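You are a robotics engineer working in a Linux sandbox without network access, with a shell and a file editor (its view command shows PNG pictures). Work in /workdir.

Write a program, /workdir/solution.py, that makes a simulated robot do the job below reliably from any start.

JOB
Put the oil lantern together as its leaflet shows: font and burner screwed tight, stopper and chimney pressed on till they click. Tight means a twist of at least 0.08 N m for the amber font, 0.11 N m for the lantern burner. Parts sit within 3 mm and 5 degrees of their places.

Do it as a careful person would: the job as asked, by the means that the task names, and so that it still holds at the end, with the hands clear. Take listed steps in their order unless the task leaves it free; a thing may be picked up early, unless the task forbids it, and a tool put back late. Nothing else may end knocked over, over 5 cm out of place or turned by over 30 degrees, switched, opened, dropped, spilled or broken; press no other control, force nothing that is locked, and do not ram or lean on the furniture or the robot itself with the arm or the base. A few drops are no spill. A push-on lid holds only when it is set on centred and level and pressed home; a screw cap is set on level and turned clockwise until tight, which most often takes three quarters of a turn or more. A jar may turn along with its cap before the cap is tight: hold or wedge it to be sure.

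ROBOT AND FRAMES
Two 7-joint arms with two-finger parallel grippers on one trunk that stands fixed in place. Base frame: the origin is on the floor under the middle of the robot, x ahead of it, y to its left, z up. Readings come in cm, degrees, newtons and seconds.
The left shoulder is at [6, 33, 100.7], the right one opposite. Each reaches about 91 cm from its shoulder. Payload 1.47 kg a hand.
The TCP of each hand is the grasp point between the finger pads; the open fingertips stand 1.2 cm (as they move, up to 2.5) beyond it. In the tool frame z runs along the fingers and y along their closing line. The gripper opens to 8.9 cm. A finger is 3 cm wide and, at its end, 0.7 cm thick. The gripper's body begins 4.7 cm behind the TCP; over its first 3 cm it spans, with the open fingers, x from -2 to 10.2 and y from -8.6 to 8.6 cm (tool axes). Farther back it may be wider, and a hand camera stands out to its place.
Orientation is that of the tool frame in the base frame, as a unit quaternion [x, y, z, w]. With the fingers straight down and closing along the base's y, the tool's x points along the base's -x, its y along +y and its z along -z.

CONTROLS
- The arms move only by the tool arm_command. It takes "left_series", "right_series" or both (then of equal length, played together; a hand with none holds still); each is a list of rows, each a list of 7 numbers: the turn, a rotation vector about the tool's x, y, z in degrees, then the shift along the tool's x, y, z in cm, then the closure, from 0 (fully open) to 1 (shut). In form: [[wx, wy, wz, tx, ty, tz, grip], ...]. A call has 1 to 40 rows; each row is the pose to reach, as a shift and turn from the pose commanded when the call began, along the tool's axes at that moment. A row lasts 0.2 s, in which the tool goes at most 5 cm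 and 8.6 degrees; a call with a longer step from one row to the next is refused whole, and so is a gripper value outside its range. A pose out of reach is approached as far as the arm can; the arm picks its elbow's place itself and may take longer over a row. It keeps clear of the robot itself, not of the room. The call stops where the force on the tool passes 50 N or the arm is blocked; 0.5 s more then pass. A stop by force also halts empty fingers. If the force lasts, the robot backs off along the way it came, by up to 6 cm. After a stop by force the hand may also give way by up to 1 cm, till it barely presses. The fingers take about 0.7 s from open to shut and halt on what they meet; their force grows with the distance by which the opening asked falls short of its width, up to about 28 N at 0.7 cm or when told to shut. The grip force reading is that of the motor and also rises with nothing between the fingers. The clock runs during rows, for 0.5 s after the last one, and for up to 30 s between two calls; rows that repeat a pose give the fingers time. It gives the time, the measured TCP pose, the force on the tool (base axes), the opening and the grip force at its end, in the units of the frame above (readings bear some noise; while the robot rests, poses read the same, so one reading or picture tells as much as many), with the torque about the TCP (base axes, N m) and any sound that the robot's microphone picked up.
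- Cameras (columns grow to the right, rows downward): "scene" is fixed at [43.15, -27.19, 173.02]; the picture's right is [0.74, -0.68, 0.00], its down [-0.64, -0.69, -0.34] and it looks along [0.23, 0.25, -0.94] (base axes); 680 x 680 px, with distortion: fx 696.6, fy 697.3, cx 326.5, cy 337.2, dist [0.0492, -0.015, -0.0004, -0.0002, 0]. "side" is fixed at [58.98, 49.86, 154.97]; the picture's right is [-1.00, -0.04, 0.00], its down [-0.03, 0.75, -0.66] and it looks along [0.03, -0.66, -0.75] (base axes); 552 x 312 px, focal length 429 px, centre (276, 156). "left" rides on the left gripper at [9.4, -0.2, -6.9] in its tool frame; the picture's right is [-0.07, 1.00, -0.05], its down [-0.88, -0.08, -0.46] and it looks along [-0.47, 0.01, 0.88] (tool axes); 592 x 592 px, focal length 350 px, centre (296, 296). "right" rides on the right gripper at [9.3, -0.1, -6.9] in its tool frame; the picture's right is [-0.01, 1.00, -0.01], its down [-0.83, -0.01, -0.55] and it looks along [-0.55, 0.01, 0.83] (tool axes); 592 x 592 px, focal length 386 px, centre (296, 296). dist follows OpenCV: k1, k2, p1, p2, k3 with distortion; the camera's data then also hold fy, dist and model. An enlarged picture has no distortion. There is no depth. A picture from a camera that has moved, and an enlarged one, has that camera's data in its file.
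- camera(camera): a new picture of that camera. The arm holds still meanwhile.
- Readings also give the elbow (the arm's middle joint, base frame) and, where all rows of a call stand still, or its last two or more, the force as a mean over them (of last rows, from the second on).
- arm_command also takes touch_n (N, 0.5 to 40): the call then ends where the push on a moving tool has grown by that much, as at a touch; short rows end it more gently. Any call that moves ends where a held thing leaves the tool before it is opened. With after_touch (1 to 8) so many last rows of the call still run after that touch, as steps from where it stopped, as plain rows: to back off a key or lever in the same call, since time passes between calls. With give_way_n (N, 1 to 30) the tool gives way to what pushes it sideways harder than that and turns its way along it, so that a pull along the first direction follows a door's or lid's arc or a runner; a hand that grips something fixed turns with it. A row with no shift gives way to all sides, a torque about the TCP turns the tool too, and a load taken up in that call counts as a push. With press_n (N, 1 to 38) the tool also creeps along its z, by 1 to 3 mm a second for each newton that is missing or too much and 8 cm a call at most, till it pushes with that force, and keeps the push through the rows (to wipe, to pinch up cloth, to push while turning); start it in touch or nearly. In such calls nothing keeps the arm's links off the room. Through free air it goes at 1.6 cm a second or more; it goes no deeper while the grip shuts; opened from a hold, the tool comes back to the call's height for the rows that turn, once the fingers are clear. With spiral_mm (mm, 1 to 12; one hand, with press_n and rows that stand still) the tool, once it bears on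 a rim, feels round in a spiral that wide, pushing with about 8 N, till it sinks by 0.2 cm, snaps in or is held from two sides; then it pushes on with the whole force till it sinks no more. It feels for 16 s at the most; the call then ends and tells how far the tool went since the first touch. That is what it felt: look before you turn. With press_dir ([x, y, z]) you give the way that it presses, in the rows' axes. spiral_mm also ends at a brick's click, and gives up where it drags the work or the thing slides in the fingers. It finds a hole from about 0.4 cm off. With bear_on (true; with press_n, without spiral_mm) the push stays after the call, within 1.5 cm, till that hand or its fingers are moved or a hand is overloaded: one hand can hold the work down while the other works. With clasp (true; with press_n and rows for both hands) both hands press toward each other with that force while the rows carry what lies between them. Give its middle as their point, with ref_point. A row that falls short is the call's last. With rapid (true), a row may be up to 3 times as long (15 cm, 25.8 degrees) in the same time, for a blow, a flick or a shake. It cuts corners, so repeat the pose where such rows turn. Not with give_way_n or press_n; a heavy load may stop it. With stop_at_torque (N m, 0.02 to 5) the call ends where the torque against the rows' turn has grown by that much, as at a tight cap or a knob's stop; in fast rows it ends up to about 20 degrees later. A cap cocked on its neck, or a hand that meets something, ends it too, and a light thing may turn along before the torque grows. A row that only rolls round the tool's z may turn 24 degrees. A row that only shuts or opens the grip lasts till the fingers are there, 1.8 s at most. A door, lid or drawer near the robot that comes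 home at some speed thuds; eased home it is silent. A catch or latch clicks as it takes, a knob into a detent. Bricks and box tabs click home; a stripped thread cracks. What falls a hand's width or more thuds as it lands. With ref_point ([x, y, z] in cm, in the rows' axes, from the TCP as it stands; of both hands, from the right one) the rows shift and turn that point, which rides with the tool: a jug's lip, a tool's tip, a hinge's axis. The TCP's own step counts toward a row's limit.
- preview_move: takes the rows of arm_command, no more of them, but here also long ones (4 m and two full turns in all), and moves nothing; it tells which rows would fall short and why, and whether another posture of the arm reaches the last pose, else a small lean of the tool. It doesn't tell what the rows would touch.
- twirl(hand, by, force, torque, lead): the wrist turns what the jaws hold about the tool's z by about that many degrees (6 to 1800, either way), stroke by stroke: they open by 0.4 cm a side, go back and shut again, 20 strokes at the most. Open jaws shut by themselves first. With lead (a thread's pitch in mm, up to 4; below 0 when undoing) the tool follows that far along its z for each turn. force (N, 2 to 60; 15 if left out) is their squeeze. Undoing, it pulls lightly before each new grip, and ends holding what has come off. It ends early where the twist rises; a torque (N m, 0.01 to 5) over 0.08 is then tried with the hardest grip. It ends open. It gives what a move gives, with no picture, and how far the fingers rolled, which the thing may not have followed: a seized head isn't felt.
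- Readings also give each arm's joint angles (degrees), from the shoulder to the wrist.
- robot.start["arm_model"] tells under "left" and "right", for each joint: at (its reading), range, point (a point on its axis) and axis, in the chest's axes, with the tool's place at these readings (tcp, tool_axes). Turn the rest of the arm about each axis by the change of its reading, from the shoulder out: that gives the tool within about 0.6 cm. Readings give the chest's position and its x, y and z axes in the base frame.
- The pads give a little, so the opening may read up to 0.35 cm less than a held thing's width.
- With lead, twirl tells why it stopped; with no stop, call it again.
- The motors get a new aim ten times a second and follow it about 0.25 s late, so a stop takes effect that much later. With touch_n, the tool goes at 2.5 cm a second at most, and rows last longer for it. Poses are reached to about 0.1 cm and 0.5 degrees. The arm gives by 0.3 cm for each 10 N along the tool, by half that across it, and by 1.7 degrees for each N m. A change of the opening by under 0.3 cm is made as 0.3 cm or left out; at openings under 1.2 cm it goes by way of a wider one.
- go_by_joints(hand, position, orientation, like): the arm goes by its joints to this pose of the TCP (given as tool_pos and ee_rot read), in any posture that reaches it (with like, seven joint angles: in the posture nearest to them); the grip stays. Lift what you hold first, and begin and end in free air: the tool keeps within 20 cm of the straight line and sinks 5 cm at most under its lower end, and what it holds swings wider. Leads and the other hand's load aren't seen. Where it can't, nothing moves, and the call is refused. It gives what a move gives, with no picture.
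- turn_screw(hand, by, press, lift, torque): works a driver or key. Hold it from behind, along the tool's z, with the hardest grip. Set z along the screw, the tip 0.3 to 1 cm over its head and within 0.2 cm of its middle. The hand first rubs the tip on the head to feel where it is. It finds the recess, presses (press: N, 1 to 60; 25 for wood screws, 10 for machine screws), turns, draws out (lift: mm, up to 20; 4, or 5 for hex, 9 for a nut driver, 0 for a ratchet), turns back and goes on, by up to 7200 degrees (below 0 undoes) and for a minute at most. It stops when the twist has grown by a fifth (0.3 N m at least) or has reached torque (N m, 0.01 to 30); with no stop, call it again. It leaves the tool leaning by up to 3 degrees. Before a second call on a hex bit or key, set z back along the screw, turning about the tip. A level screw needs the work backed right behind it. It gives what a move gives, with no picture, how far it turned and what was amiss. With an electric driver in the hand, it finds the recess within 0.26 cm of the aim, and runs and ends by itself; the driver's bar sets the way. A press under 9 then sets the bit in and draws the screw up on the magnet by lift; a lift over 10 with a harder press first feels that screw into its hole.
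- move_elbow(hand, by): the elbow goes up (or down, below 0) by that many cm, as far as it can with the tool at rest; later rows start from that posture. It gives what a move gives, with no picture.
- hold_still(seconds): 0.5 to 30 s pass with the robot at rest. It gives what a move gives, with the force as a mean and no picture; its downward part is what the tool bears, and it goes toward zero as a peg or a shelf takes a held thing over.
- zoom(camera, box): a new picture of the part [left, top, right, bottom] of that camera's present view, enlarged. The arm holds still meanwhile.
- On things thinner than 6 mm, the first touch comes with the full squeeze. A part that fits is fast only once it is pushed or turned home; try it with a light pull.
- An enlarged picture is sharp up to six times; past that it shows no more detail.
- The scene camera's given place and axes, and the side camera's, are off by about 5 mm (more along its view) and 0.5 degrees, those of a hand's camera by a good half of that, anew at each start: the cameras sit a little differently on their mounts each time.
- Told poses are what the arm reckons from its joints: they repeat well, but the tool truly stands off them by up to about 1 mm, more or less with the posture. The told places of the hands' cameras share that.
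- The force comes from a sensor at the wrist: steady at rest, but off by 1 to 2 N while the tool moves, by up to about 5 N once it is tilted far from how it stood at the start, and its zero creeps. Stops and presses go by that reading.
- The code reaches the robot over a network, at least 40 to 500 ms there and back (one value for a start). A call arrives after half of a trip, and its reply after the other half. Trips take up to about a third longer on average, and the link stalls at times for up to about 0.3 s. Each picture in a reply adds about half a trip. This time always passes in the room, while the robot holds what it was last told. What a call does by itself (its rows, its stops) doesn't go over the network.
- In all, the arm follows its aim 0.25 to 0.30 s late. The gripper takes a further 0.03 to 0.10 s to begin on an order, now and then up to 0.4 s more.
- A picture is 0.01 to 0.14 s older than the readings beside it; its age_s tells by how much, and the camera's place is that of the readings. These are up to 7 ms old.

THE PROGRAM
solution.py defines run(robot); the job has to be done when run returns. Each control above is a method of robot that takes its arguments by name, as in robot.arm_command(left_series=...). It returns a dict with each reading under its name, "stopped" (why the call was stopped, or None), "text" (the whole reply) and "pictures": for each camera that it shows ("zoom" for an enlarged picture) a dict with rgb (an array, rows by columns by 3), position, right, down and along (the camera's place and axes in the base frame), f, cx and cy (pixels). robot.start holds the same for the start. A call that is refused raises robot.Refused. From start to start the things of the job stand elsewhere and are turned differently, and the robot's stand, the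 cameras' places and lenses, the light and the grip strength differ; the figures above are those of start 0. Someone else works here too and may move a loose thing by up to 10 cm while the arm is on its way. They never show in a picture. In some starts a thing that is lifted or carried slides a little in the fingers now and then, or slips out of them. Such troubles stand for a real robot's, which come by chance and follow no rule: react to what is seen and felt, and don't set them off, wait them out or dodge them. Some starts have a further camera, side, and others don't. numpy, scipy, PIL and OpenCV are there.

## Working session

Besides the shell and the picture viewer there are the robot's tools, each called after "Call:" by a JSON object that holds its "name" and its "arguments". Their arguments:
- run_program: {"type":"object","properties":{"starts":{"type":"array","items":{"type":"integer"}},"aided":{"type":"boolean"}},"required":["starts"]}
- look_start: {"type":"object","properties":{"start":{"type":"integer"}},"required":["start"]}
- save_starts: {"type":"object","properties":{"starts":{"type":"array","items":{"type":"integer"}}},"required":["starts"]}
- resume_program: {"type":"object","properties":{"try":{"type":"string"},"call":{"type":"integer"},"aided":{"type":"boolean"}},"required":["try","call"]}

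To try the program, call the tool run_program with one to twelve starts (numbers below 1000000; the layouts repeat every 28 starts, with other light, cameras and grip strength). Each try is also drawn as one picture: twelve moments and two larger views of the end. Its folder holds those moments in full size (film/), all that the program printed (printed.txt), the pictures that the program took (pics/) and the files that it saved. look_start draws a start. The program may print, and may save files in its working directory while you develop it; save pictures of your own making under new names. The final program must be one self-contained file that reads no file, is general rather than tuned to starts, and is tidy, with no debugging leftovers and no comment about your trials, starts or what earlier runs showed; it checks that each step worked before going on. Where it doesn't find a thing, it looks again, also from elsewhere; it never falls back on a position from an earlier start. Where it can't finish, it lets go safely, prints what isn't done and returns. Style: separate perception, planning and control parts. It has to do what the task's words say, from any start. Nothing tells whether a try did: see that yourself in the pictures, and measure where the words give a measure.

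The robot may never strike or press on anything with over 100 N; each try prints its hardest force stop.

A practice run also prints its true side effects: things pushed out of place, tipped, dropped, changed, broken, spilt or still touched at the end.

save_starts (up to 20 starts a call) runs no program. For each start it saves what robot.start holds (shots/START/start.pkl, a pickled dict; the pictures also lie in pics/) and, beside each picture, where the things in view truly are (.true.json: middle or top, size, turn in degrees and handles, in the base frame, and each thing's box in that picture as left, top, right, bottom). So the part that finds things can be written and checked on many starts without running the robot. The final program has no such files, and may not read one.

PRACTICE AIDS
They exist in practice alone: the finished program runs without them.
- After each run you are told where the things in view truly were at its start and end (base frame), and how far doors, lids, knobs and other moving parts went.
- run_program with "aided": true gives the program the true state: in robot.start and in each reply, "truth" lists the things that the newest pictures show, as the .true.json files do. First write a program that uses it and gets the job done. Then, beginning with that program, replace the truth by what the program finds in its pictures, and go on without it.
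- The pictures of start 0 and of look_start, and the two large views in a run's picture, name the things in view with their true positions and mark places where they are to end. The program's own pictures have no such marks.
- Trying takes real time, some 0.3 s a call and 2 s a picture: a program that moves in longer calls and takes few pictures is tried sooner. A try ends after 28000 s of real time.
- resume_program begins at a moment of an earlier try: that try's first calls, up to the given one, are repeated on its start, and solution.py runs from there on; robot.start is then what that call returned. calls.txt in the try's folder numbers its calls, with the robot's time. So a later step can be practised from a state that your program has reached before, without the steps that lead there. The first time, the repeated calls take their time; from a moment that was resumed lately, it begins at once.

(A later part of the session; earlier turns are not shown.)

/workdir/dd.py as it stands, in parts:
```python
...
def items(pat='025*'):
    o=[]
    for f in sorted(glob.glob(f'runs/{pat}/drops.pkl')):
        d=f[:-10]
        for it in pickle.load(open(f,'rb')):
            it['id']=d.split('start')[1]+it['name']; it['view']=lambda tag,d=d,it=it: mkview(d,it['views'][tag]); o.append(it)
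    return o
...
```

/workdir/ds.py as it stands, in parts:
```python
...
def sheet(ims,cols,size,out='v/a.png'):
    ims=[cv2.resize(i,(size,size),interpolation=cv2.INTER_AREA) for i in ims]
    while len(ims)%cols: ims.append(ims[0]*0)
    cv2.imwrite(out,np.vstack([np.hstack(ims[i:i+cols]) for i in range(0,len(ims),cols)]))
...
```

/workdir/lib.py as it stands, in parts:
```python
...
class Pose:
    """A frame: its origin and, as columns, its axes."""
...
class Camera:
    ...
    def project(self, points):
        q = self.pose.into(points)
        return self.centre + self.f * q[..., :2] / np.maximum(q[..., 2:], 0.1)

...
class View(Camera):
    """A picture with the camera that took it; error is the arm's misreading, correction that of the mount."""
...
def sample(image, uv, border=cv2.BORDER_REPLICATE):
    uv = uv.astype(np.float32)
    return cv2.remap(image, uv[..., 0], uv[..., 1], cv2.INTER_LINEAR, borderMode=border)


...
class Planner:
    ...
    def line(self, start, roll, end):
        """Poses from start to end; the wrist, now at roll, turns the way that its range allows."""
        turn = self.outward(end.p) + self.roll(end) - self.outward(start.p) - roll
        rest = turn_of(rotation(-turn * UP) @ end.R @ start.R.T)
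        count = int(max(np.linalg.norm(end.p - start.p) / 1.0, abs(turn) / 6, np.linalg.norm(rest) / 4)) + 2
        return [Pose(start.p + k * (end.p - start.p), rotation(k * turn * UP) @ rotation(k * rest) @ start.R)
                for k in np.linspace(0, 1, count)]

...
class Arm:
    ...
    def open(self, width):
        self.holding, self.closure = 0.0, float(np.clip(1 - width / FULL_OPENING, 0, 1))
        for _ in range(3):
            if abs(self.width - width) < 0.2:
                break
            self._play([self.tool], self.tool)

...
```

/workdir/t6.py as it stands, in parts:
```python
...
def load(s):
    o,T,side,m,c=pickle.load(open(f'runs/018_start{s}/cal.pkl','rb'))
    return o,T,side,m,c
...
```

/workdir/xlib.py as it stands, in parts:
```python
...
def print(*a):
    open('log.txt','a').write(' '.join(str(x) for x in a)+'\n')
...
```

```bash
cd /workdir && ./build && cat st.py sl sm && python3 -c "
import pickle
s=pickle.load(open('shots/0/start.pkl','rb'))
for k,v in s['arm_model']['right'].items(): print(k,v)"
```

```text
import glob,re,sys
for f in sorted(glob.glob('runs/%s*/log.txt'%sys.argv[1])):
    o=[]
    for l in open(f):
        if 'HELD' in l:
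            v=[float(x) for x in re.findall(r'-?\d+\.\d*(?:e[-+]\d+)?',l)]
            if max(map(abs,v[:2]))>.2 or abs(v[2])>.12 or max(map(abs,v[3:]))>2: o.append(re.sub(' +',' ',l.strip()))
        elif l.startswith('!!') and not l.startswith('!! locate') or re.search('INSERT.*False|TIGHT False',l): o.append(re.sub(' +',' ',l.strip())[:110])
        elif re.search('heard: (?!snap)',l): o.append(l[l.index('heard'):].strip())
        elif l.startswith('END'): o.append('END %d'%(l.count("'")//2))
    print(f[5:-8],' | '.join(o))
#!/bin/bash
cd /workdir; date; ./sm $(ls runs | tail -1 | cut -c1-3) "$1"
#!/bin/bash
# summary of the logs of run N
for d in /workdir/runs/$1_*; do echo "== $(basename $d)"; grep -E "${2:-CAL|residuals|HELD|INSERT|!!|END|plan }" $d/log.txt | uniq | cut -c1-170; done
at [64.59, -31.7, -36.38, 122.81, -18.33, 83.73, -145.67]
range [[-175.0, 175.0], [-116.0, 118.0], [-175.0, 175.0], [-3.0, 181.0], [-175.0, 175.0], [-95.0, 178.0], [-175.0, 175.0]]
point [[6.0, -33.0, 0.0], [6.0, -33.0, 0.0], [-0.61, -46.91, 24.93], [3.75, -45.0, 27.15], [33.83, -27.27, 30.86], [33.83, -27.27, 30.86], [40.13, -22.95, 21.19]]
axis [[0.0, 0.0, 1.0], [-0.9032, 0.4292, 0.0], [-0.2255, -0.4747, 0.8508], [-0.5107, 0.8013, 0.3117], [0.8195, 0.5633, -0.1053], [-0.5665, 0.8241, -0.0012], [0.0039, 0.0012, -1.0]]
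slides [False, False, False, False, False, False, False]
tcp [40.19, -22.93, 6.21]
tool_axes [[-1.0, -0.0031, -0.0039], [-0.0031, 1.0, 0.0012], [0.0039, 0.0012, -1.0]]
```

Call:
{"name": "run_program", "arguments": {"starts": [100,101,102,103,104,105,106,107,108,109,110,111], "aided": true}}

```text
start 100: the program ran to its end; ended at 868 s after 649 calls; force stops 0; side effects: none; picture: runs/026_start100/film.png
truly, at the start (base frame, cm): lantern foot middle [74.1, -18.2, 77.0], turned -141.0 degrees; shade ring middle [56.9, -15.7, 76.6], turned -97.0 degrees; round wick middle [60.9, 0.5, 76.9], turned -155.0 degrees; flame spreader middle [61.8, -3.1, 76.4], turned -146.0 degrees; opal shade middle [67.4, -35.2, 78.8], turned -66.0 degrees; amber font middle [78.9, 2.6, 78.2], turned 174.0 degrees; filler stopper middle [58.3, 10.4, 76.0], turned 29.0 degrees; lantern burner middle [59.2, 5.4, 77.7], turned -75.0 degrees; glass chimney middle [56.1, -35.6, 81.1], turned 173.0 degrees; burner holder middle [60.1, 3.7, 75.3], turned -75.0 degrees; red peg light middle [63.9, 17.6, 77.0], turned 167.0 degrees; yellow peg light middle [64.8, 21.0, 77.0], turned 167.0 degrees; blue peg light middle [67.8, 16.7, 77.0], turned 167.0 degrees
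truly, at the end (base frame, cm): lantern foot middle [70.7, -19.2, 77.0], turned -143.0 degrees; shade ring middle [70.7, -19.2, 86.8], turned -117.0 degrees; round wick middle [60.9, 0.3, 76.9], turned -157.0 degrees; flame spreader middle [61.8, -3.1, 76.4], turned -146.0 degrees; opal shade middle [67.4, -35.2, 78.8], turned -66.0 degrees; amber font middle [70.7, -19.2, 81.9], turned -55.0 degrees; filler stopper middle [72.4, -21.6, 84.4], turned -56.0 degrees; lantern burner middle [59.6, 4.4, 77.8], turned -116.0 degrees; glass chimney middle [56.1, -35.6, 81.1], turned 173.0 degrees
Not done: not found upright: burner. Still to be fitted: burner, wick, spreader, chimney, shade.

start 101: the program ran to its end; ended at 754 s after 377 calls; force stops 0; side effects: none; picture: runs/026_start101/film.png
truly, at the start (base frame, cm): lantern foot middle [73.5, -17.9, 76.3], turned -116.0 degrees; shade ring middle [57.6, -17.2, 75.9], turned -113.0 degrees; round wick middle [56.5, -5.3, 76.2], turned 116.0 degrees; flame spreader middle [53.7, -7.2, 75.7], turned -88.0 degrees; opal shade middle [78.1, 1.3, 78.1], turned -121.0 degrees; amber font middle [72.5, -32.9, 77.5], turned 124.0 degrees; filler stopper middle [62.7, 3.5, 75.3], turned -109.0 degrees; lantern burner middle [59.1, -0.2, 77.0], turned -140.0 degrees; glass chimney middle [54.7, -29.8, 80.4], turned -154.0 degrees; yellow peg light middle [60.0, 24.2, 76.3], turned -144.0 degrees; blue peg light middle [62.1, 21.4, 76.3], turned -144.0 degrees; red peg light middle [64.1, 18.5, 76.3], turned -144.0 degrees; yellow peg light middle [66.2, 15.6, 76.3], turned -144.0 degrees; red peg light middle [63.2, 26.5, 76.3], turned -144.0 degrees; blue peg light middle [65.3, 23.7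, 76.3], turned -144.0 degrees; yellow peg light middle [67.3, 20.8, 76.3], turned -144.0 degrees
truly, at the end (base frame, cm): lantern foot middle [65.6, -19.6, 76.3], turned -159.0 degrees; shade ring middle [65.6, -19.6, 86.2], turned -165.0 degrees; round wick middle [65.6, -19.6, 87.7], turned 79.0 degrees; flame spreader middle [65.5, -19.6, 89.1], turned -110.0 degrees; opal shade middle [65.6, -19.6, 91.2], turned -140.0 degrees; amber font middle [65.6, -19.6, 81.3], turned -2.0 degrees; filler stopper middle [68.5, -19.7, 83.7], turned -160.0 degrees; lantern burner middle [65.9, -19.9, 86.4], turned 56.0 degrees; glass chimney middle [65.6, -19.6, 92.9], turned -145.0 degrees

start 102: the program ran to its end; ended at 784 s after 385 calls; force stops 0; side effects: none; picture: runs/026_start102/film.png
truly, at the start (base frame, cm): lantern foot middle [75.1, -16.8, 76.7], turned -76.0 degrees; shade ring middle [59.9, -13.9, 76.3], turned -69.0 degrees; round wick middle [55.4, 2.5, 76.6], turned 59.0 degrees; flame spreader middle [56.8, -0.1, 76.1], turned -65.0 degrees; opal shade middle [73.1, -33.8, 78.5], turned -124.0 degrees; amber font middle [70.2, 10.2, 77.9], turned 135.0 degrees; filler stopper middle [59.1, 13.6, 75.7], turned 21.0 degrees; lantern burner middle [57.9, 8.7, 77.4], turned -91.0 degrees; glass chimney middle [56.1, -25.4, 80.8], turned -171.0 degrees; burner holder middle [58.0, 6.8, 75.0], turned -100.0 degrees; red peg light middle [59.4, 19.9, 76.7], turned -172.0 degrees; yellow peg light middle [58.9, 23.4, 76.7], turned -172.0 degrees; blue peg light middle [63.3, 20.4, 76.7], turned -172.0 degrees; red peg light middle [58.4, 26.8, 76.7], turned -172.0 degrees; red peg light middle [62.8, 23.9, 76.7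], turned -172.0 degrees; blue peg light middle [57.9, 30.3, 76.7], turned -172.0 degrees
truly, at the end (base frame, cm): lantern foot middle [64.7, -16.2, 76.7], turned -85.0 degrees; shade ring middle [64.7, -16.3, 86.5], turned -133.0 degrees; round wick middle [64.7, -16.3, 88.1], turned -19.0 degrees; flame spreader middle [64.7, -16.2, 89.5], turned -82.0 degrees; opal shade middle [64.8, -16.2, 91.5], turned -112.0 degrees; amber font middle [64.7, -16.2, 81.6], turned -13.0 degrees; filler stopper middle [67.6, -16.9, 84.0], turned -22.0 degrees; lantern burner middle [65.1, -16.2, 86.8], turned 89.0 degrees; glass chimney middle [64.7, -16.2, 93.2], turned -169.0 degrees; yellow peg light middle [57.4, 33.8, 76.7], turned -172.0 degrees; blue peg light middle [57.9, 30.3, 76.7], turned -172.0 degrees

start 103: the program ran to its end; ended at 1013 s after 406 calls; force stops 0; side effects: none; picture: runs/026_start103/film.png
truly, at the start (base frame, cm): lantern foot middle [75.9, -15.7, 75.5], turned -116.0 degrees; shade ring middle [61.6, -11.8, 75.1], turned -102.0 degrees; round wick middle [63.3, 5.6, 75.4], turned -100.0 degrees; flame spreader middle [64.8, 2.9, 74.9], turned -88.0 degrees; opal shade middle [68.6, -31.5, 77.5], turned -90.0 degrees; amber font middle [75.3, 3.1, 76.8], turned 177.0 degrees; filler stopper middle [55.1, 14.1, 74.5], turned 32.0 degrees; lantern burner middle [58.4, 9.7, 76.3], turned -49.0 degrees; glass chimney middle [56.6, -25.9, 79.9], turned 175.0 degrees; red peg light middle [62.5, 17.7, 75.3], turned -174.0 degrees; burner holder middle [60.0, 8.5, 73.7], turned -49.0 degrees; yellow peg light middle [62.1, 21.0, 75.3], turned -174.0 degrees; red peg light middle [61.8, 24.4, 75.3], turned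 -174.0 degrees; blue peg light middle [61.5, 27.7, 75.3], turned -174.0 degrees; blue peg light middle [66.2, 18.1, 75.3], turned -174.0 degrees; red peg light middle [65.9, 21.4, 75.3], turned -174.0 degrees
truly, at the end (base frame, cm): lantern foot middle [64.6, -15.2, 75.5], turned 172.0 degrees; shade ring middle [64.6, -15.3, 86.0], turned -128.0 degrees; round wick middle [64.5, -15.3, 87.6], turned -178.0 degrees; flame spreader middle [64.6, -15.3, 89.1], turned -105.0 degrees; opal shade middle [64.5, -15.3, 91.3], turned -73.0 degrees; amber font middle [64.6, -15.2, 80.8], turned 40.0 degrees; filler stopper middle [67.0, -13.3, 83.4], turned 21.0 degrees; lantern burner middle [64.3, -15.0, 86.3], turned -137.0 degrees; glass chimney middle [64.6, -15.2, 93.1], turned 178.0 degrees

start 104: the program ran to its end; ended at 795 s after 391 calls; force stops 0; side effects: none; picture: runs/026_start104/film.png
truly, at the start (base frame, cm): lantern foot middle [76.1, -18.3, 76.3], turned -105.0 degrees; shade ring middle [58.1, -16.5, 75.9], turned -71.0 degrees; round wick middle [61.8, -1.0, 76.2], turned 113.0 degrees; flame spreader middle [60.7, -3.8, 75.6], turned -131.0 degrees; opal shade middle [69.2, -35.7, 78.2], turned -86.0 degrees; amber font middle [70.8, -2.4, 77.5], turned 173.0 degrees; filler stopper middle [61.2, 10.6, 75.3], turned 27.0 degrees; lantern burner middle [60.7, 5.3, 77.0], turned -92.0 degrees; glass chimney middle [58.4, -30.2, 80.5], turned 171.0 degrees; red peg light middle [58.2, 17.7, 76.3], turned -174.0 degrees; yellow peg light middle [57.8, 21.4, 76.3], turned -174.0 degrees; blue peg light middle [62.2, 18.2, 76.3], turned -174.0 degrees; burner holder middle [61.0, 3.4, 74.5], turned -92.0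 degrees; red peg light middle [57.5, 25.0, 76.3], turned -174.0 degrees; red peg light middle [61.9, 21.8, 76.3], turned -174.0 degrees; blue peg light middle [57.1, 28.6, 76.3], turned -174.0 degrees
truly, at the end (base frame, cm): lantern foot middle [65.3, -18.9, 76.3], turned -19.0 degrees; shade ring middle [65.3, -18.9, 86.4], turned -55.0 degrees; round wick middle [65.3, -18.9, 88.0], turned 77.0 degrees; flame spreader middle [65.4, -18.9, 89.4], turned -150.0 degrees; opal shade middle [65.3, -18.9, 91.6], turned -74.0 degrees; amber font middle [65.3, -18.9, 81.4], turned -52.0 degrees; filler stopper middle [67.2, -21.3, 83.9], turned -56.0 degrees; lantern burner middle [64.9, -18.9, 86.7], turned -82.0 degrees; glass chimney middle [65.3, -18.9, 93.3], turned -177.0 degrees; yellow peg light middle [56.7, 32.2, 76.3], turned -174.0 degrees

start 105: the program ran to its end; ended at 559 s after 374 calls; force stops 0; side effects: none; picture: runs/026_start105/film.png
truly, at the start (base frame, cm): lantern foot middle [71.7, -15.8, 76.3], turned -138.0 degrees; shade ring middle [56.5, -24.1, 75.9], turned -111.0 degrees; round wick middle [57.2, -3.8, 76.2], turned -127.0 degrees; flame spreader middle [55.6, -7.6, 75.6], turned 93.0 degrees; opal shade middle [69.6, -30.3, 78.1], turned -83.0 degrees; amber font middle [75.0, 0.9, 77.5], turned 146.0 degrees; filler stopper middle [58.8, 6.3, 75.3], turned -180.0 degrees; lantern burner middle [57.2, 1.4, 77.0], turned -125.0 degrees; glass chimney middle [60.1, -33.7, 80.4], turned 156.0 degrees; burner holder middle [57.2, -0.6, 74.5], turned -103.0 degrees; red peg light middle [61.4, 16.9, 76.3], turned 156.0 degrees; yellow peg light middle [62.8, 20.2, 76.3], turned 156.0 degrees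; blue peg light middle [65.1, 15.3, 76.3], turned 156.0 degrees; red peg light middle [66.5, 18.6, 76.3], turned 156.0 degrees; red peg light middle [64.3, 23.5, 76.3], turned 156.0 degrees
truly, at the end (base frame, cm): lantern foot middle [70.4, -16.7, 76.3], turned 155.0 degrees; shade ring middle [56.5, -24.1, 75.9], turned -111.0 degrees; round wick middle [57.2, -3.8, 76.2], turned -127.0 degrees; flame spreader middle [55.6, -7.6, 75.6], turned 93.0 degrees; opal shade middle [69.6, -30.3, 78.1], turned -83.0 degrees; amber font middle [70.4, -16.7, 81.3], turned 54.0 degrees; filler stopper middle [67.4, -8.6, 74.7], turned 178.0 degrees; lantern burner middle [57.2, 1.4, 77.0], turned -125.0 degrees; glass chimney middle [60.1, -33.7, 80.4], turned 156.0 degrees
Not done: the fingers met something on their way down. Still to be fitted: stopper, ring, burner, wick, spreader, chimney, shade.

start 106: the program ran to its end; ended at 910 s after 408 calls; force stops 0; side effects: none; picture: runs/026_start106/film.png
truly, at the start (base frame, cm): lantern foot middle [73.0, -7.7, 75.4], turned -93.0 degrees; shade ring middle [57.9, -10.1, 75.0], turned -50.0 degrees; round wick middle [54.2, 5.8, 75.3], turned -121.0 degrees; flame spreader middle [57.2, 2.7, 74.7], turned -136.0 degrees; opal shade middle [71.9, -30.8, 77.3], turned -61.0 degrees; amber font middle [71.7, 11.5, 76.7], turned -173.0 degrees; filler stopper middle [53.0, 16.8, 74.4], turned -9.0 degrees; lantern burner middle [54.1, 11.5, 76.2], turned -73.0 degrees; glass chimney middle [53.7, -20.1, 79.7], turned -169.0 degrees; burner holder middle [55.1, 9.8, 73.6], turned -73.0 degrees; red peg light middle [61.4, 22.2, 75.3], turned -143.0 degrees; yellow peg light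 middle [59.3, 25.1, 75.3], turned -143.0 degrees; red peg light middle [57.1, 28.0, 75.3], turned -143.0 degrees; blue peg light middle [55.0, 30.9, 75.3], turned -143.0 degrees; blue peg light middle [64.7, 24.6, 75.3], turned -143.0 degrees; red peg light middle [62.5, 27.5, 75.3], turned -143.0 degrees
truly, at the end (base frame, cm): lantern foot middle [62.7, -10.4, 75.4], turned 53.0 degrees; shade ring middle [62.7, -10.4, 85.7], turned 2.0 degrees; round wick middle [62.7, -10.4, 87.4], turned -135.0 degrees; flame spreader middle [62.7, -10.3, 88.8], turned -139.0 degrees; opal shade middle [62.8, -10.4, 91.0], turned -45.0 degrees; amber font middle [62.7, -10.4, 80.6], turned 0.0 degrees; filler stopper middle [65.8, -10.4, 83.1], turned -50.0 degrees; lantern burner middle [62.4, -10.7, 86.0], turned -36.0 degrees; glass chimney middle [62.7, -10.4, 92.8], turned -163.0 degrees; yellow peg light middle [52.8, 33.7, 75.3], turned -143.0 degrees; red peg light middle [56.1, 36.1, 75.3], turned -143.0 degrees; blue peg light middle [55.0, 30.9, 75.3], turned -143.0 degrees

start 107: the program ran to its end; ended at 779 s after 418 calls; force stops 0; side effects: none; picture: runs/026_start107/film.png
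truly, at the start (base frame, cm): lantern foot middle [73.6, -16.3, 75.9], turned -91.0 degrees; shade ring middle [55.1, -18.2, 75.4], turned -100.0 degrees; round wick middle [59.0, 1.6, 75.8], turned 113.0 degrees; flame spreader middle [59.1, -3.5, 75.2], turned -107.0 degrees; opal shade middle [73.0, -33.7, 77.8], turned -66.0 degrees; amber font middle [71.8, 2.2, 77.1], turned 156.0 degrees; filler stopper middle [55.3, 10.9, 74.8], turned 167.0 degrees; lantern burner middle [56.3, 5.5, 76.6], turned -75.0 degrees; glass chimney middle [58.1, -31.4, 80.2], turned -168.0 degrees; burner holder middle [57.2, 3.7, 74.0], turned -75.0 degrees; blue peg light middle [59.8, 21.5, 75.5], turned 118.0 degrees; red peg light middle [58.1, 24.7, 75.5], turned 118.0 degrees; red peg light middle [62.6, 23.0, 75.5], turned 118.0 degrees; yellow peg light middle [60.9, 26.1, 75.5], turned 118.0 degrees; yellow peg light middle [65.4, 24.4, 75.5], turned 118.0 degrees; red peg light middle [63.8, 27.6, 75.5], turned 118.0 degrees
truly, at the end (base frame, cm): lantern foot middle [65.1, -17.7, 75.9], turned -93.0 degrees; shade ring middle [65.1, -17.7, 86.4], turned -139.0 degrees; round wick middle [65.1, -17.6, 88.0], turned 93.0 degrees; flame spreader middle [65.1, -17.7, 89.5], turned -127.0 degrees; opal shade middle [65.1, -17.6, 91.7], turned -51.0 degrees; amber font middle [65.1, -17.7, 81.1], turned -21.0 degrees; filler stopper middle [68.0, -18.8, 83.7], turned 115.0 degrees; lantern burner middle [65.4, -17.9, 86.6], turned 51.0 degrees; glass chimney middle [65.1, -17.7, 93.5], turned -157.0 degrees

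start 108: the program ran to its end; ended at 843 s after 417 calls; force stops 0; side effects: none; picture: runs/026_start108/film.png
truly, at the start (base frame, cm): lantern foot middle [70.1, -10.4, 76.2], turned -101.0 degrees; shade ring middle [57.1, -9.5, 75.7], turned -86.0 degrees; round wick middle [56.6, 4.3, 76.1], turned 88.0 degrees; flame spreader middle [58.0, 0.3, 75.5], turned 31.0 degrees; opal shade middle [75.3, -31.8, 78.0], turned -83.0 degrees; amber font middle [69.1, 8.5, 77.3], turned 157.0 degrees; filler stopper middle [59.3, 14.1, 75.2], turned 56.0 degrees; lantern burner middle [58.5, 9.1, 76.9], turned -95.0 degrees; glass chimney middle [61.8, -24.4, 80.2], turned 150.0 degrees; burner holder middle [58.7, 7.2, 74.4], turned -95.0 degrees; red peg light middle [62.1, 23.6, 76.2], turned 169.0 degrees; yellow peg light middle [62.8, 27.0, 76.2], turned 169.0 degrees; blue peg light middle [66.0, 22.8, 76.2], turned 169.0 degrees
truly, at the end (base frame, cm): lantern foot middle [63.1, -11.6, 76.2], turned -59.0 degrees; shade ring middle [63.1, -11.6, 85.9], turned -89.0 degrees; round wick middle [63.1, -11.6, 87.5], turned 67.0 degrees; flame spreader middle [63.2, -11.6, 88.9], turned 19.0 degrees; opal shade middle [63.2, -11.6, 90.9], turned -65.0 degrees; amber font middle [63.1, -11.6, 81.1], turned -31.0 degrees; filler stopper middle [65.6, -13.1, 83.5], turned -7.0 degrees; lantern burner middle [63.1, -12.0, 86.2], turned -9.0 degrees; glass chimney middle [63.1, -11.6, 92.6], turned 158.0 degrees

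start 109: the program ran to its end; ended at 971 s after 432 calls; force stops 0; side effects: none; picture: runs/026_start109/film.png
truly, at the start (base frame, cm): lantern foot middle [72.6, -21.9, 76.7], turned -59.0 degrees; shade ring middle [55.1, -14.2, 76.2], turned -87.0 degrees; round wick middle [53.7, 1.4, 76.6], turned 6.0 degrees; flame spreader middle [55.5, -3.4, 76.0], turned -27.0 degrees; opal shade middle [72.8, 1.7, 78.6], turned -102.0 degrees; amber font middle [73.8, -37.1, 77.9], turned 94.0 degrees; filler stopper middle [54.2, 11.5, 75.6], turned 26.0 degrees; lantern burner middle [54.3, 6.0, 77.4], turned -85.0 degrees; glass chimney middle [63.4, -37.6, 81.0], turned -179.0 degrees; burner holder middle [54.8, 4.0, 74.8], turned -85.0 degrees; red peg light middle [65.2, 15.7, 76.4], turned -169.0 degrees; yellow peg light middle [64.5, 19.1, 76.4], turned -169.0 degrees; red peg light middle [63.9, 22.5, 76.4], turned -169.0 degrees; blue peg light middle [63.2, 25.9, 76.4], turned -169.0 degrees; blue peg light middle [69.0, 16.5, 76.4], turned -169.0 degrees; red peg light middle [68.3, 19.9, 76.4], turned -169.0 degrees
truly, at the end (base frame, cm): lantern foot middle [66.1, -22.6, 76.7], turned 165.0 degrees; shade ring middle [66.1, -22.6, 87.2], turned -123.0 degrees; round wick middle [66.1, -22.7, 88.8], turned -25.0 degrees; flame spreader middle [66.1, -22.6, 90.3], turned -48.0 degrees; opal shade middle [66.1, -22.7, 92.6], turned -120.0 degrees; amber font middle [66.1, -22.6, 81.9], turned 43.0 degrees; filler stopper middle [68.4, -20.5, 84.5], turned 19.0 degrees; lantern burner middle [65.8, -22.5, 87.5], turned -112.0 degrees; glass chimney middle [66.1, -22.6, 94.4], turned -167.0 degrees

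start 110: the program ran to its end; ended at 827 s after 416 calls; force stops 0; side effects: none; picture: runs/026_start110/film.png
truly, at the start (base frame, cm): lantern foot middle [75.3, -18.6, 77.1], turned -146.0 degrees; shade ring middle [58.2, -13.9, 76.6], turned -99.0 degrees; round wick middle [63.2, 1.4, 77.0], turned -27.0 degrees; flame spreader middle [63.4, -3.6, 76.4], turned 17.0 degrees; opal shade middle [74.3, -37.3, 79.0], turned -115.0 degrees; amber font middle [80.2, 3.3, 78.3], turned 176.0 degrees; filler stopper middle [67.6, 10.6, 76.0], turned 88.0 degrees; lantern burner middle [65.7, 5.5, 77.8], turned -107.0 degrees; glass chimney middle [61.1, -28.2, 81.4], turned 147.0 degrees; red peg light middle [56.9, 22.8, 77.0], turned 144.0 degrees; blue peg light middle [60.1, 20.4, 77.0], turned 144.0 degrees; yellow peg light middle [59.0, 25.7, 77.0], turned 144.0 degrees; red peg light middle [62.2, 23.3, 77.0], turned 144.0 degrees; red peg light middle [61.1, 28.6, 77.0], turned 144.0 degrees; yellow peg light middle [64.3, 26.2, 77.0], turned 144.0 degrees; burner holder middle [65.5, 3.5, 75.3], turned -107.0 degrees
truly, at the end (base frame, cm): lantern foot middle [64.7, -16.0, 77.1], turned -152.0 degrees; shade ring middle [64.8, -16.0, 87.5], turned -120.0 degrees; round wick middle [64.7, -16.1, 89.1], turned -45.0 degrees; flame spreader middle [64.8, -16.0, 90.6], turned 9.0 degrees; opal shade middle [64.8, -16.0, 92.8], turned -103.0 degrees; amber font middle [64.7, -16.0, 82.3], turned -58.0 degrees; filler stopper middle [66.4, -18.6, 84.9], turned 2.0 degrees; lantern burner middle [64.8, -16.4, 87.7], turned 12.0 degrees; glass chimney middle [64.7, -16.0, 94.6], turned 160.0 degrees

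start 111: the program ran to its end; ended at 913 s after 409 calls; force stops 0; side effects: none; picture: runs/026_start111/film.png
truly, at the start (base frame, cm): lantern foot middle [72.1, -12.9, 75.4], turned -106.0 degrees; shade ring middle [58.6, -16.4, 75.0], turned -80.0 degrees; round wick middle [56.6, 0.7, 75.3], turned 91.0 degrees; flame spreader middle [56.5, -2.6, 74.8], turned -141.0 degrees; opal shade middle [75.5, -39.8, 77.2], turned -84.0 degrees; amber font middle [74.0, -0.6, 76.6], turned 114.0 degrees; filler stopper middle [60.1, 10.9, 74.4], turned 139.0 degrees; lantern burner middle [58.4, 6.0, 76.1], turned -105.0 degrees; glass chimney middle [65.3, -36.7, 79.5], turned -179.0 degrees; burner holder middle [58.3, 4.1, 73.7], turned -105.0 degrees; red peg light middle [65.2, 17.6, 75.4], turned -168.0 degrees; yellow peg light middle [64.4, 21.0, 75.4], turned -168.0 degrees; red peg light middle [63.7, 24.4, 75.4], turned -168.0 degrees; blue peg light middle [69.0, 18.4, 75.4], turned -168.0 degrees; red peg light middle [68.3, 21.8, 75.4], turned -168.0 degrees; blue peg light middle [63.0, 27.8, 75.4], turned -168.0 degrees
truly, at the end (base frame, cm): lantern foot middle [65.4, -19.4, 75.4], turned -155.0 degrees; shade ring middle [65.4, -19.3, 85.2], turned -140.0 degrees; round wick middle [65.4, -19.4, 86.8], turned 91.0 degrees; flame spreader middle [65.5, -19.4, 88.2], turned -160.0 degrees; opal shade middle [65.3, -19.3, 90.3], turned -79.0 degrees; amber font middle [65.4, -19.4, 80.3], turned -22.0 degrees; filler stopper middle [68.2, -20.5, 82.8], turned 78.0 degrees; lantern burner middle [65.7, -19.1, 85.5], turned 136.0 degrees; glass chimney middle [65.4, -19.4, 91.9], turned -168.0 degrees
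```

```bash
cd /workdir; python3 st.py 026; grep -B6 -A12 -m1 Slipped runs/026_start100/log.txt | cut -c1-200; grep -B4 -A6 -m1 Slipped runs/026_start105/log.txt | cut -c1-200; grep -h 'left the tool' runs/02[0-6]*/log.txt | cut -c1-100
```

```text
026_start100 !! set_on Slipped a part slipped out of the fingers | !! survey Lost not found upright: burner | !! survey Lost not found upright: burner | !! survey Lost not found upright: burner | !! survey Lost not found upright: burner | END 3
026_start101 END 8
026_start102 END 8
026_start103 !! GLANCE ring [ 61.51 -11.46 73.21] [68.55 -7.84 73.21] | END 8
026_start104 END 8
026_start105 !! set_on Slipped a part slipped out of the fingers | !! reach_down Trouble the fingers met something on their way down | !! reach_down Trouble the fingers met something on their way down | !! reach_down Trouble the fingers met something on their way down | END 1
026_start106 END 8
026_start107 !! set_on Slipped a part slipped out of the fingers | END 8
026_start108 END 8
026_start109 HELD ring [-0.04 -0.13 0.24] [ 3.43 -0.07 -0. ] | !! set_on Slipped a part slipped out of the fingers | END 8
026_start110 HELD font [-0.12 0.04 0.25] [-0.37 -0.72 -0.26] | HELD burner [-0.03 -0.05 0.21] [-0.19 -0.25 -0.02] | END 8
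026_start111 !! set_on Slipped a part slipped out of the fingers | END 8
    #222 466.30 take/grip 3 [59.54  5.35 80.21] F [-0.   0.1  0.1] M 0.00 w 4.60 q 27 48 11 74 -10 58 1 
      TRUE lantern burner [59.3, 5.4, 78.8] tilt 0 z [76.2, 81.3]
    #223 468.80 set_on/shift 8 [59.58  5.38 81.19] F [-0.1 -0.  -0.5] M -0.01 w 4.60 q 27 47 11 74 -10 59 0 
      TRUE round wick [60.9, 0.3, 76.9] tilt 0 z [75.8, 78.1]
      TRUE lantern burner [59.7, 4.4, 77.8] tilt 67 z [74.2, 81.4]
    #224 471.10 set_on/travel 24 [63.05 -2.41 84.36] F [-0.2  0.2  0.2] M -0.01 w 0.00 q 18 42 14 77 -11 61 -22 stopped in row 7 (right hand): the held thing left the tool; the commanded pose is now t
!! set_on Slipped a part slipped out of the fingers 
> put_back
    #225 472.30 let_go/open 1 [63.02 -2.38 84.37] F [0.1 0.1 0. ] M -0.01 w 1.01 q 18 42 14 77 -11 61 -22 
    #226 473.70 let_go/rise 3 [63.03 -2.38 84.36] F [ 0.1  0.1 -0. ] M -0.01 w 1.01 q 18 42 14 77 -11 61 -22 
> survey
    #227 476.30 park/travel 9 [63.05 -2.41 93.77] F [ 0.   0.  -0.1] M -0.01 w 1.01 q 18 38 15 68 -10 74 -23 
    #228 481.60 park/travel 22 [ 28.08 -42.04 108.17] F [0.1 0.1 0.2] M -0.01 w 1.01 q -10 -47 -7 135 -5 91 -5 
    #229 482.80 park/swing_to  [ 27.99 -41.96 108.17] F [0.  0.1 0.2] M 0.00 w 1.01 q -23 -47 0 135 0 91 -13 
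  fit[58] confirm ring share 0.77 [ 70.62 -19.31  85.04] d [ 0.02  0.09 -0.  ] lean 0.00
  fit[59] confirm shade share 0.90 [ 67.37 -35.21  74.77] d [-0.03 -0.01 -0.02] lean 0.00
  fit[60] confirm chimney share 1.00 [ 56.07 -35.69  74.77] d [ 0.07 -0.09 -0.01] lean 0.00
  fit[61] confirm burner share 0.15 [59.93  5.4  75.19] d [ 0.13  0.4  -0.  ] lean 0.00
  fit[62] confirm burner share 0.11 [ 75.18 -24.87  74.79] d [-0.22  0.33  0.  ] lean 0.00
      TRUE filler stopper [58.8, 6.3, 76.3] tilt 0 z [75.5, 77.1]
    #143 311.40 set_on/shift 8 [59.29  6.74 78.79] F [ 0.1  0.1 -0.2] M 0.00 w 1.35 q 28 50 12 72 -11 57 2 
      TRUE filler stopper [67.4, -8.6, 74.7] tilt 90 z [73.9, 75.5]
    #144 315.00 set_on/travel 23 [68.89 -8.41 84.67] F [ 0.3 -0.1  0.3] M 0.00 w 0.00 q 14 48 12 65 -9 66 -17 stopped in row 16 (right hand): the held thing left the tool; the commanded pose is now th
!! set_on Slipped a part slipped out of the fingers 
> put_back
    #145 316.00 let_go/open 1 [68.9  -8.39 84.7 ] F [ 0.1  0.2 -0. ] M 0.00 w 1.00 q 14 49 12 65 -9 66 -17 
    #146 317.30 let_go/rise 3 [68.9 -8.4 84.7] F [ 0.1  0.2 -0. ] M 0.00 w 1.00 q 14 49 12 65 -9 66 -17 
> survey
    #147 319.70 park/travel 9 [68.88 -8.42 92.92] F [0.1 0.3 0.1] M 0.00 w 1.00 q 14 46 12 55 -8 78 -18 
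    #148 324.80 park/travel 22 [ 27.94 -41.96 108.07] F [-0.1  0.2 -0.2] M 0.01 w 1.00 q -10 -48 -6 136 -5 91 -5 
    #231 554.90 move_lantern/travel 15 [ 61.2  -14.35  90.02] F [-2.6  0.5  0. ] M 0.04 w 1.15 j7 -6
!! move_lantern Trouble the arm was stopped: stopped in row 14 (right hand): the held thing left the
    #65 112.60 insert/travel 9 [ 70.38 -19.55  88.08] F [ 0.1 -0.1  0.2] M 0.01 w 0.00 j7 71 stopped
    #50 96.60 move_lantern/travel 10 [64.86 -0.33 80.88] F [0.1 0.7 0.3] M -0.01 w 0.00 j7 2 stopped
    #76 122.30 set_on/travel 21 [76.81 -1.87 83.02] F [-0.  -0.1  0.6] M 0.00 w 0.00 j7 27 stopped i
    #251 459.50 set_on/travel 20 [61.4   1.84 83.8 ] F [-0.1 -0.3 -0.5] M 0.00 w 0.00 j7 19 stopped 
    #217 403.90 set_on/travel 24 [ 70.38 -18.61  94.98] F [ 0.1  0.3 -0.1] M 0.01 w 1.60 j7 74 stopp
    #58 124.20 move_lantern/travel 8 [ 70.9  -19.4   80.94] F [-0.4  0.3  1.2] M 0.00 w 0.00 q 0 49 
    #224 471.10 set_on/travel 24 [63.05 -2.41 84.36] F [-0.2  0.2  0.2] M -0.01 w 0.00 q 18 42 14 77
    #144 315.00 set_on/travel 23 [68.89 -8.41 84.67] F [ 0.3 -0.1  0.3] M 0.00 w 0.00 q 14 48 12 65 
    #177 336.90 set_on/travel 16 [ 59.65 -12.18  87.92] F [ 0.   0.1 -0. ] M 0.01 w 0.00 q 14 25 8 9
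    #394 898.20 set_on/travel 29 [68.61 -5.63 85.4 ] F [ 0.2  0.1 -0.7] M 0.02 w 0.00 q 17 38 8 87 -
    #370 839.00 set_on/travel 27 [ 71.39 -34.79  83.74] F [ 0.2  0.1 -0.2] M 0.04 w 0.00 q 0 43 -1 7
```

```bash
cd /workdir; grep -A60 -m1 Slipped runs/026_start105/log.txt | grep -E 'fit\[|!!|TRUE' | cut -c1-130; python3 fv.py 4 400 026_100:61 026_105:45,46,47,48 2>&1 | tail -2; cat fv.py | head -30
```

```text
!! set_on Slipped a part slipped out of the fingers 
  fit[44] confirm font share 0.90 [ 70.38 -16.86  77.75] d [-0.02  0.14 -0.01] lean 0.00
  fit[45] find_filler filler share 0.88 [ 72.18 -14.47  82.43] d [ 4.81  2.38 -0.01] lean 0.00
  fit[46] confirm ring share 0.91 [ 56.45 -24.16  74.  ] d [0.05 0.04 0.03] lean 0.00
  fit[47] confirm shade share 0.94 [ 69.47 -30.34  73.97] d [ 0.07 -0.14  0.  ] lean 0.00
  fit[48] confirm chimney share 1.00 [ 59.98 -33.7   73.97] d [-0.02 -0.1   0.  ] lean 0.00
  fit[49] confirm burner share 0.88 [57.7   1.07 74.37] d [ 0.1   0.07 -0.02] lean 0.00
  fit[50] confirm wick share 0.96 [57.35 -3.81 75.04] d [ 0.02 -0.   -0.  ] lean 0.00
  fit[51] confirm spreader share 0.94 [55.67 -7.64 74.37] d [ 0.02  0.02 -0.  ] lean 0.00
  fit[52] confirm stopper share 0.40 [62.96 20.69 73.97] d [-0.02 -0.09 -0.  ] lean 0.00
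  fit[53] confirm stopper share 0.45 [61.46 17.27 73.97] d [ 0.01 -0.07 -0.  ] lean 0.00
  fit[54] confirm stopper share 0.19 [67.39 -7.72 73.97] d [ 0.35 -0.01 -0.  ] lean 0.00
  fit[55] confirm stopper share 0.37 [66.8  19.01 73.97] d [-0.04 -0.09  0.  ] lean 0.00
  fit[56] confirm stopper share 0.40 [65.28 15.6  73.97] d [-0.01 -0.07 -0.  ] lean 0.00
  fit[57] confirm stopper share 0.31 [67.56 -8.85 73.97] d [ 0.43 -0.16  0.  ] lean 0.00
  fit[58] confirm stopper share 0.22 [67.07 -9.02 73.97] d [-0.06  0.58 -0.  ] lean 0.00
  fit[59] confirm stopper share 0.06 [ 61.88 -23.45  73.97] d [-0.07 -0.13  0.  ] lean 0.00
  fit[60] confirm stopper share 0.10 [ 61.44 -24.73  73.97] d [-0.58 -0.43  0.  ] lean 0.00
  fit[61] confirm stopper share 0.12 [ 51.68 -21.24  73.97] d [ 0.02 -0.11  0.  ] lean 0.00
  fit[62] confirm stopper share 0.13 [ 62.5  -31.35  73.97] d [ 0.27 -0.35 -0.  ] lean 0.00
  fit[63] confirm stopper share 0.25 [ 87.28 -17.93  73.97] d [ 0.08  0.28 -0.  ] lean 0.00
  fit[64] confirm stopper share 0.29 [67.72 -9.33 73.97] d [-0.23  0.06  0.  ] lean 0.00
  fit[65] confirm stopper share 0.50 [ 84.14 -31.14  73.97] d [ 0.09 -0.35  0.  ] lean 0.00
  fit[66] confirm stopper share 0.12 [ 68.12 -20.63  73.97] d [0.24 0.43 0.  ] lean 0.00
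  fit[67] confirm stopper share 0.17 [ 71.18 -21.28  73.97] d [-0.2   0.55 -0.  ] lean 0.00
  fit[68] locate font share 0.86 [ 70.36 -16.77  77.73] d [-0.02  0.08 -0.02] lean 0.00
  fit[69] find_filler filler share 0.88 [ 72.12 -14.34  82.41] d [ 4.77  2.44 -0.01] lean 0.00
      TRUE lantern leaflet [95.2, -22.1, 86.5] tilt 0 z [74.0, 99.0]
  fit[70] locate stopper share 0.17 [ 84.24 -32.08  73.97] d [ 0.1  -0.94  0.  ] lean 0.00
!! locate Lost the stopper is not where it was 
  fit[71] locate stopper share 0.09 [ 83.59 -31.96  73.97] d [-0.55 -0.82  0.  ] lean 0.00
!! locate Lost the stopper is not where it was 
  fit[72] locate stopper share 0.12 [ 84.88 -30.24  73.97] d [ 0.74  0.9  -0.  ] lean 0.00
!! locate Lost the stopper is not where it was 
  fit[73] locate stopper share 0.25 [ 86.15 -30.5   73.97] d [ 2.02  0.63 -0.  ] lean 0.00
"""fv.py run:idx ... -> draws the logged fits; importable: loadfit(run,idx)"""
import sys,glob,pickle,zlib,functools
from lib import *
from ds import sheet
@functools.lru_cache(None)
def fits(run): return pickle.load(open(glob.glob(f'runs/{run}')[0]+'/fits.pkl','rb'))
@functools.lru_cache(None)
def crcs(run): return {zlib.crc32(cv2.imread(f)[:,:,::-1].tobytes()):f for f in glob.glob(f'runs/{run}/pics/*.png')}
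@functools.lru_cache(None)
def shp(n,k): return Shape(k,**KIT[n])
def loadfit(run,i):
    f=dict(fits(run)[i]); R=f['cam'][1]
    pic=dict(rgb=cv2.imread(crcs(run)[f['crc']])[:,:,::-1].copy(),position=f['cam'][0],right=R[:,0],down=R[:,1],along=R[:,2],f=f['f'],cx=f['c'][0]+.5,cy=f['c'][1]+.5)
    f['view']=View(pic,Pose(np.zeros(3)),f['hand'] and (Pose(*f['hand'][0]),f['hand'][1])); k=round(f['scale'],4)
    f['shape']=shp(f['name'],k); f['guesses']=[Pose(*g) for g in f['guesses']]; f['others']=[(shp(n,k),Pose(*p)) for n,p in f['others']]; f['pose']=Pose(*f['pose']); return f
def draw(f,pose=None,text=''):
    v=f['view']; im=v.rgb[:,:,::-1].copy(); pose=pose or f['pose']
    for u in v.project(pose.out(v.visible_edges(f['shape'],pose,f['others'])[0])): cv2.circle(im,tuple(int(x) for x in np.round(u*16)),22,(255,0,255),-1,cv2.LINE_AA,4)
    cv2.putText(im,text or '%s %s %.2f'%(f['by'],f['name'],f['share']),(5,28),0,.9,(0,255,0),2); return im
if __name__=='__main__':
    ims=[]
    for a in sys.argv[3:]:
        r,I=a.split(':'); r=r.replace('_','_start')
        ims+=[draw(loadfit(r,int(i))) for i in I.split(',')]
    sheet(ims,int(sys.argv[1]),int(sys.argv[2]))
```

```bash
cd /workdir && python3 fv.py 4 400 026_100:61 026_105:57,64,65
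```

```text
(no output)
```

View /workdir/v/a.png

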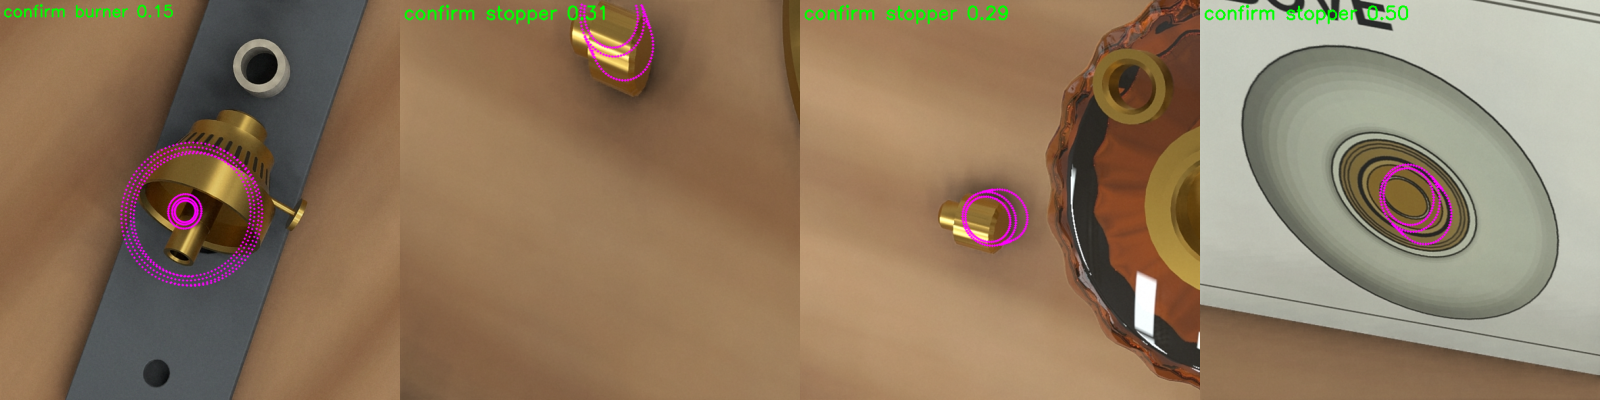

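```bash
cd /workdir && python3 - <<'E'
import pickle,cv2,numpy as np
from lib import *
from ds import sheet
ims=[]
for s in range(28):
    st=pickle.load(open(f'shots/{s}/start.pkl','rb')); v=View(st['pictures']['scene'],Pose(np.zeros(3)))
    y,x=np.meshgrid(np.arange(45,-60,-.25),np.arange(100,15,-.25))
    g=np.dstack([x,y,x*0+74]); im=sample(v.rgb,v.project(g),cv2.BORDER_CONSTANT)[:,:,::-1].copy()
    for X in (30,40,50): cv2.line(im,(0,int((100-X)*4)),(12,int((100-X)*4)),(0,0,255),2)
    for r in (48,): cv2.circle(im,(int((45+33)*4),int(94*4)),r*4,(0,255,0),1)
    ims.append(im)
sheet(ims,7,270)
E
```

```text
(no output)
```

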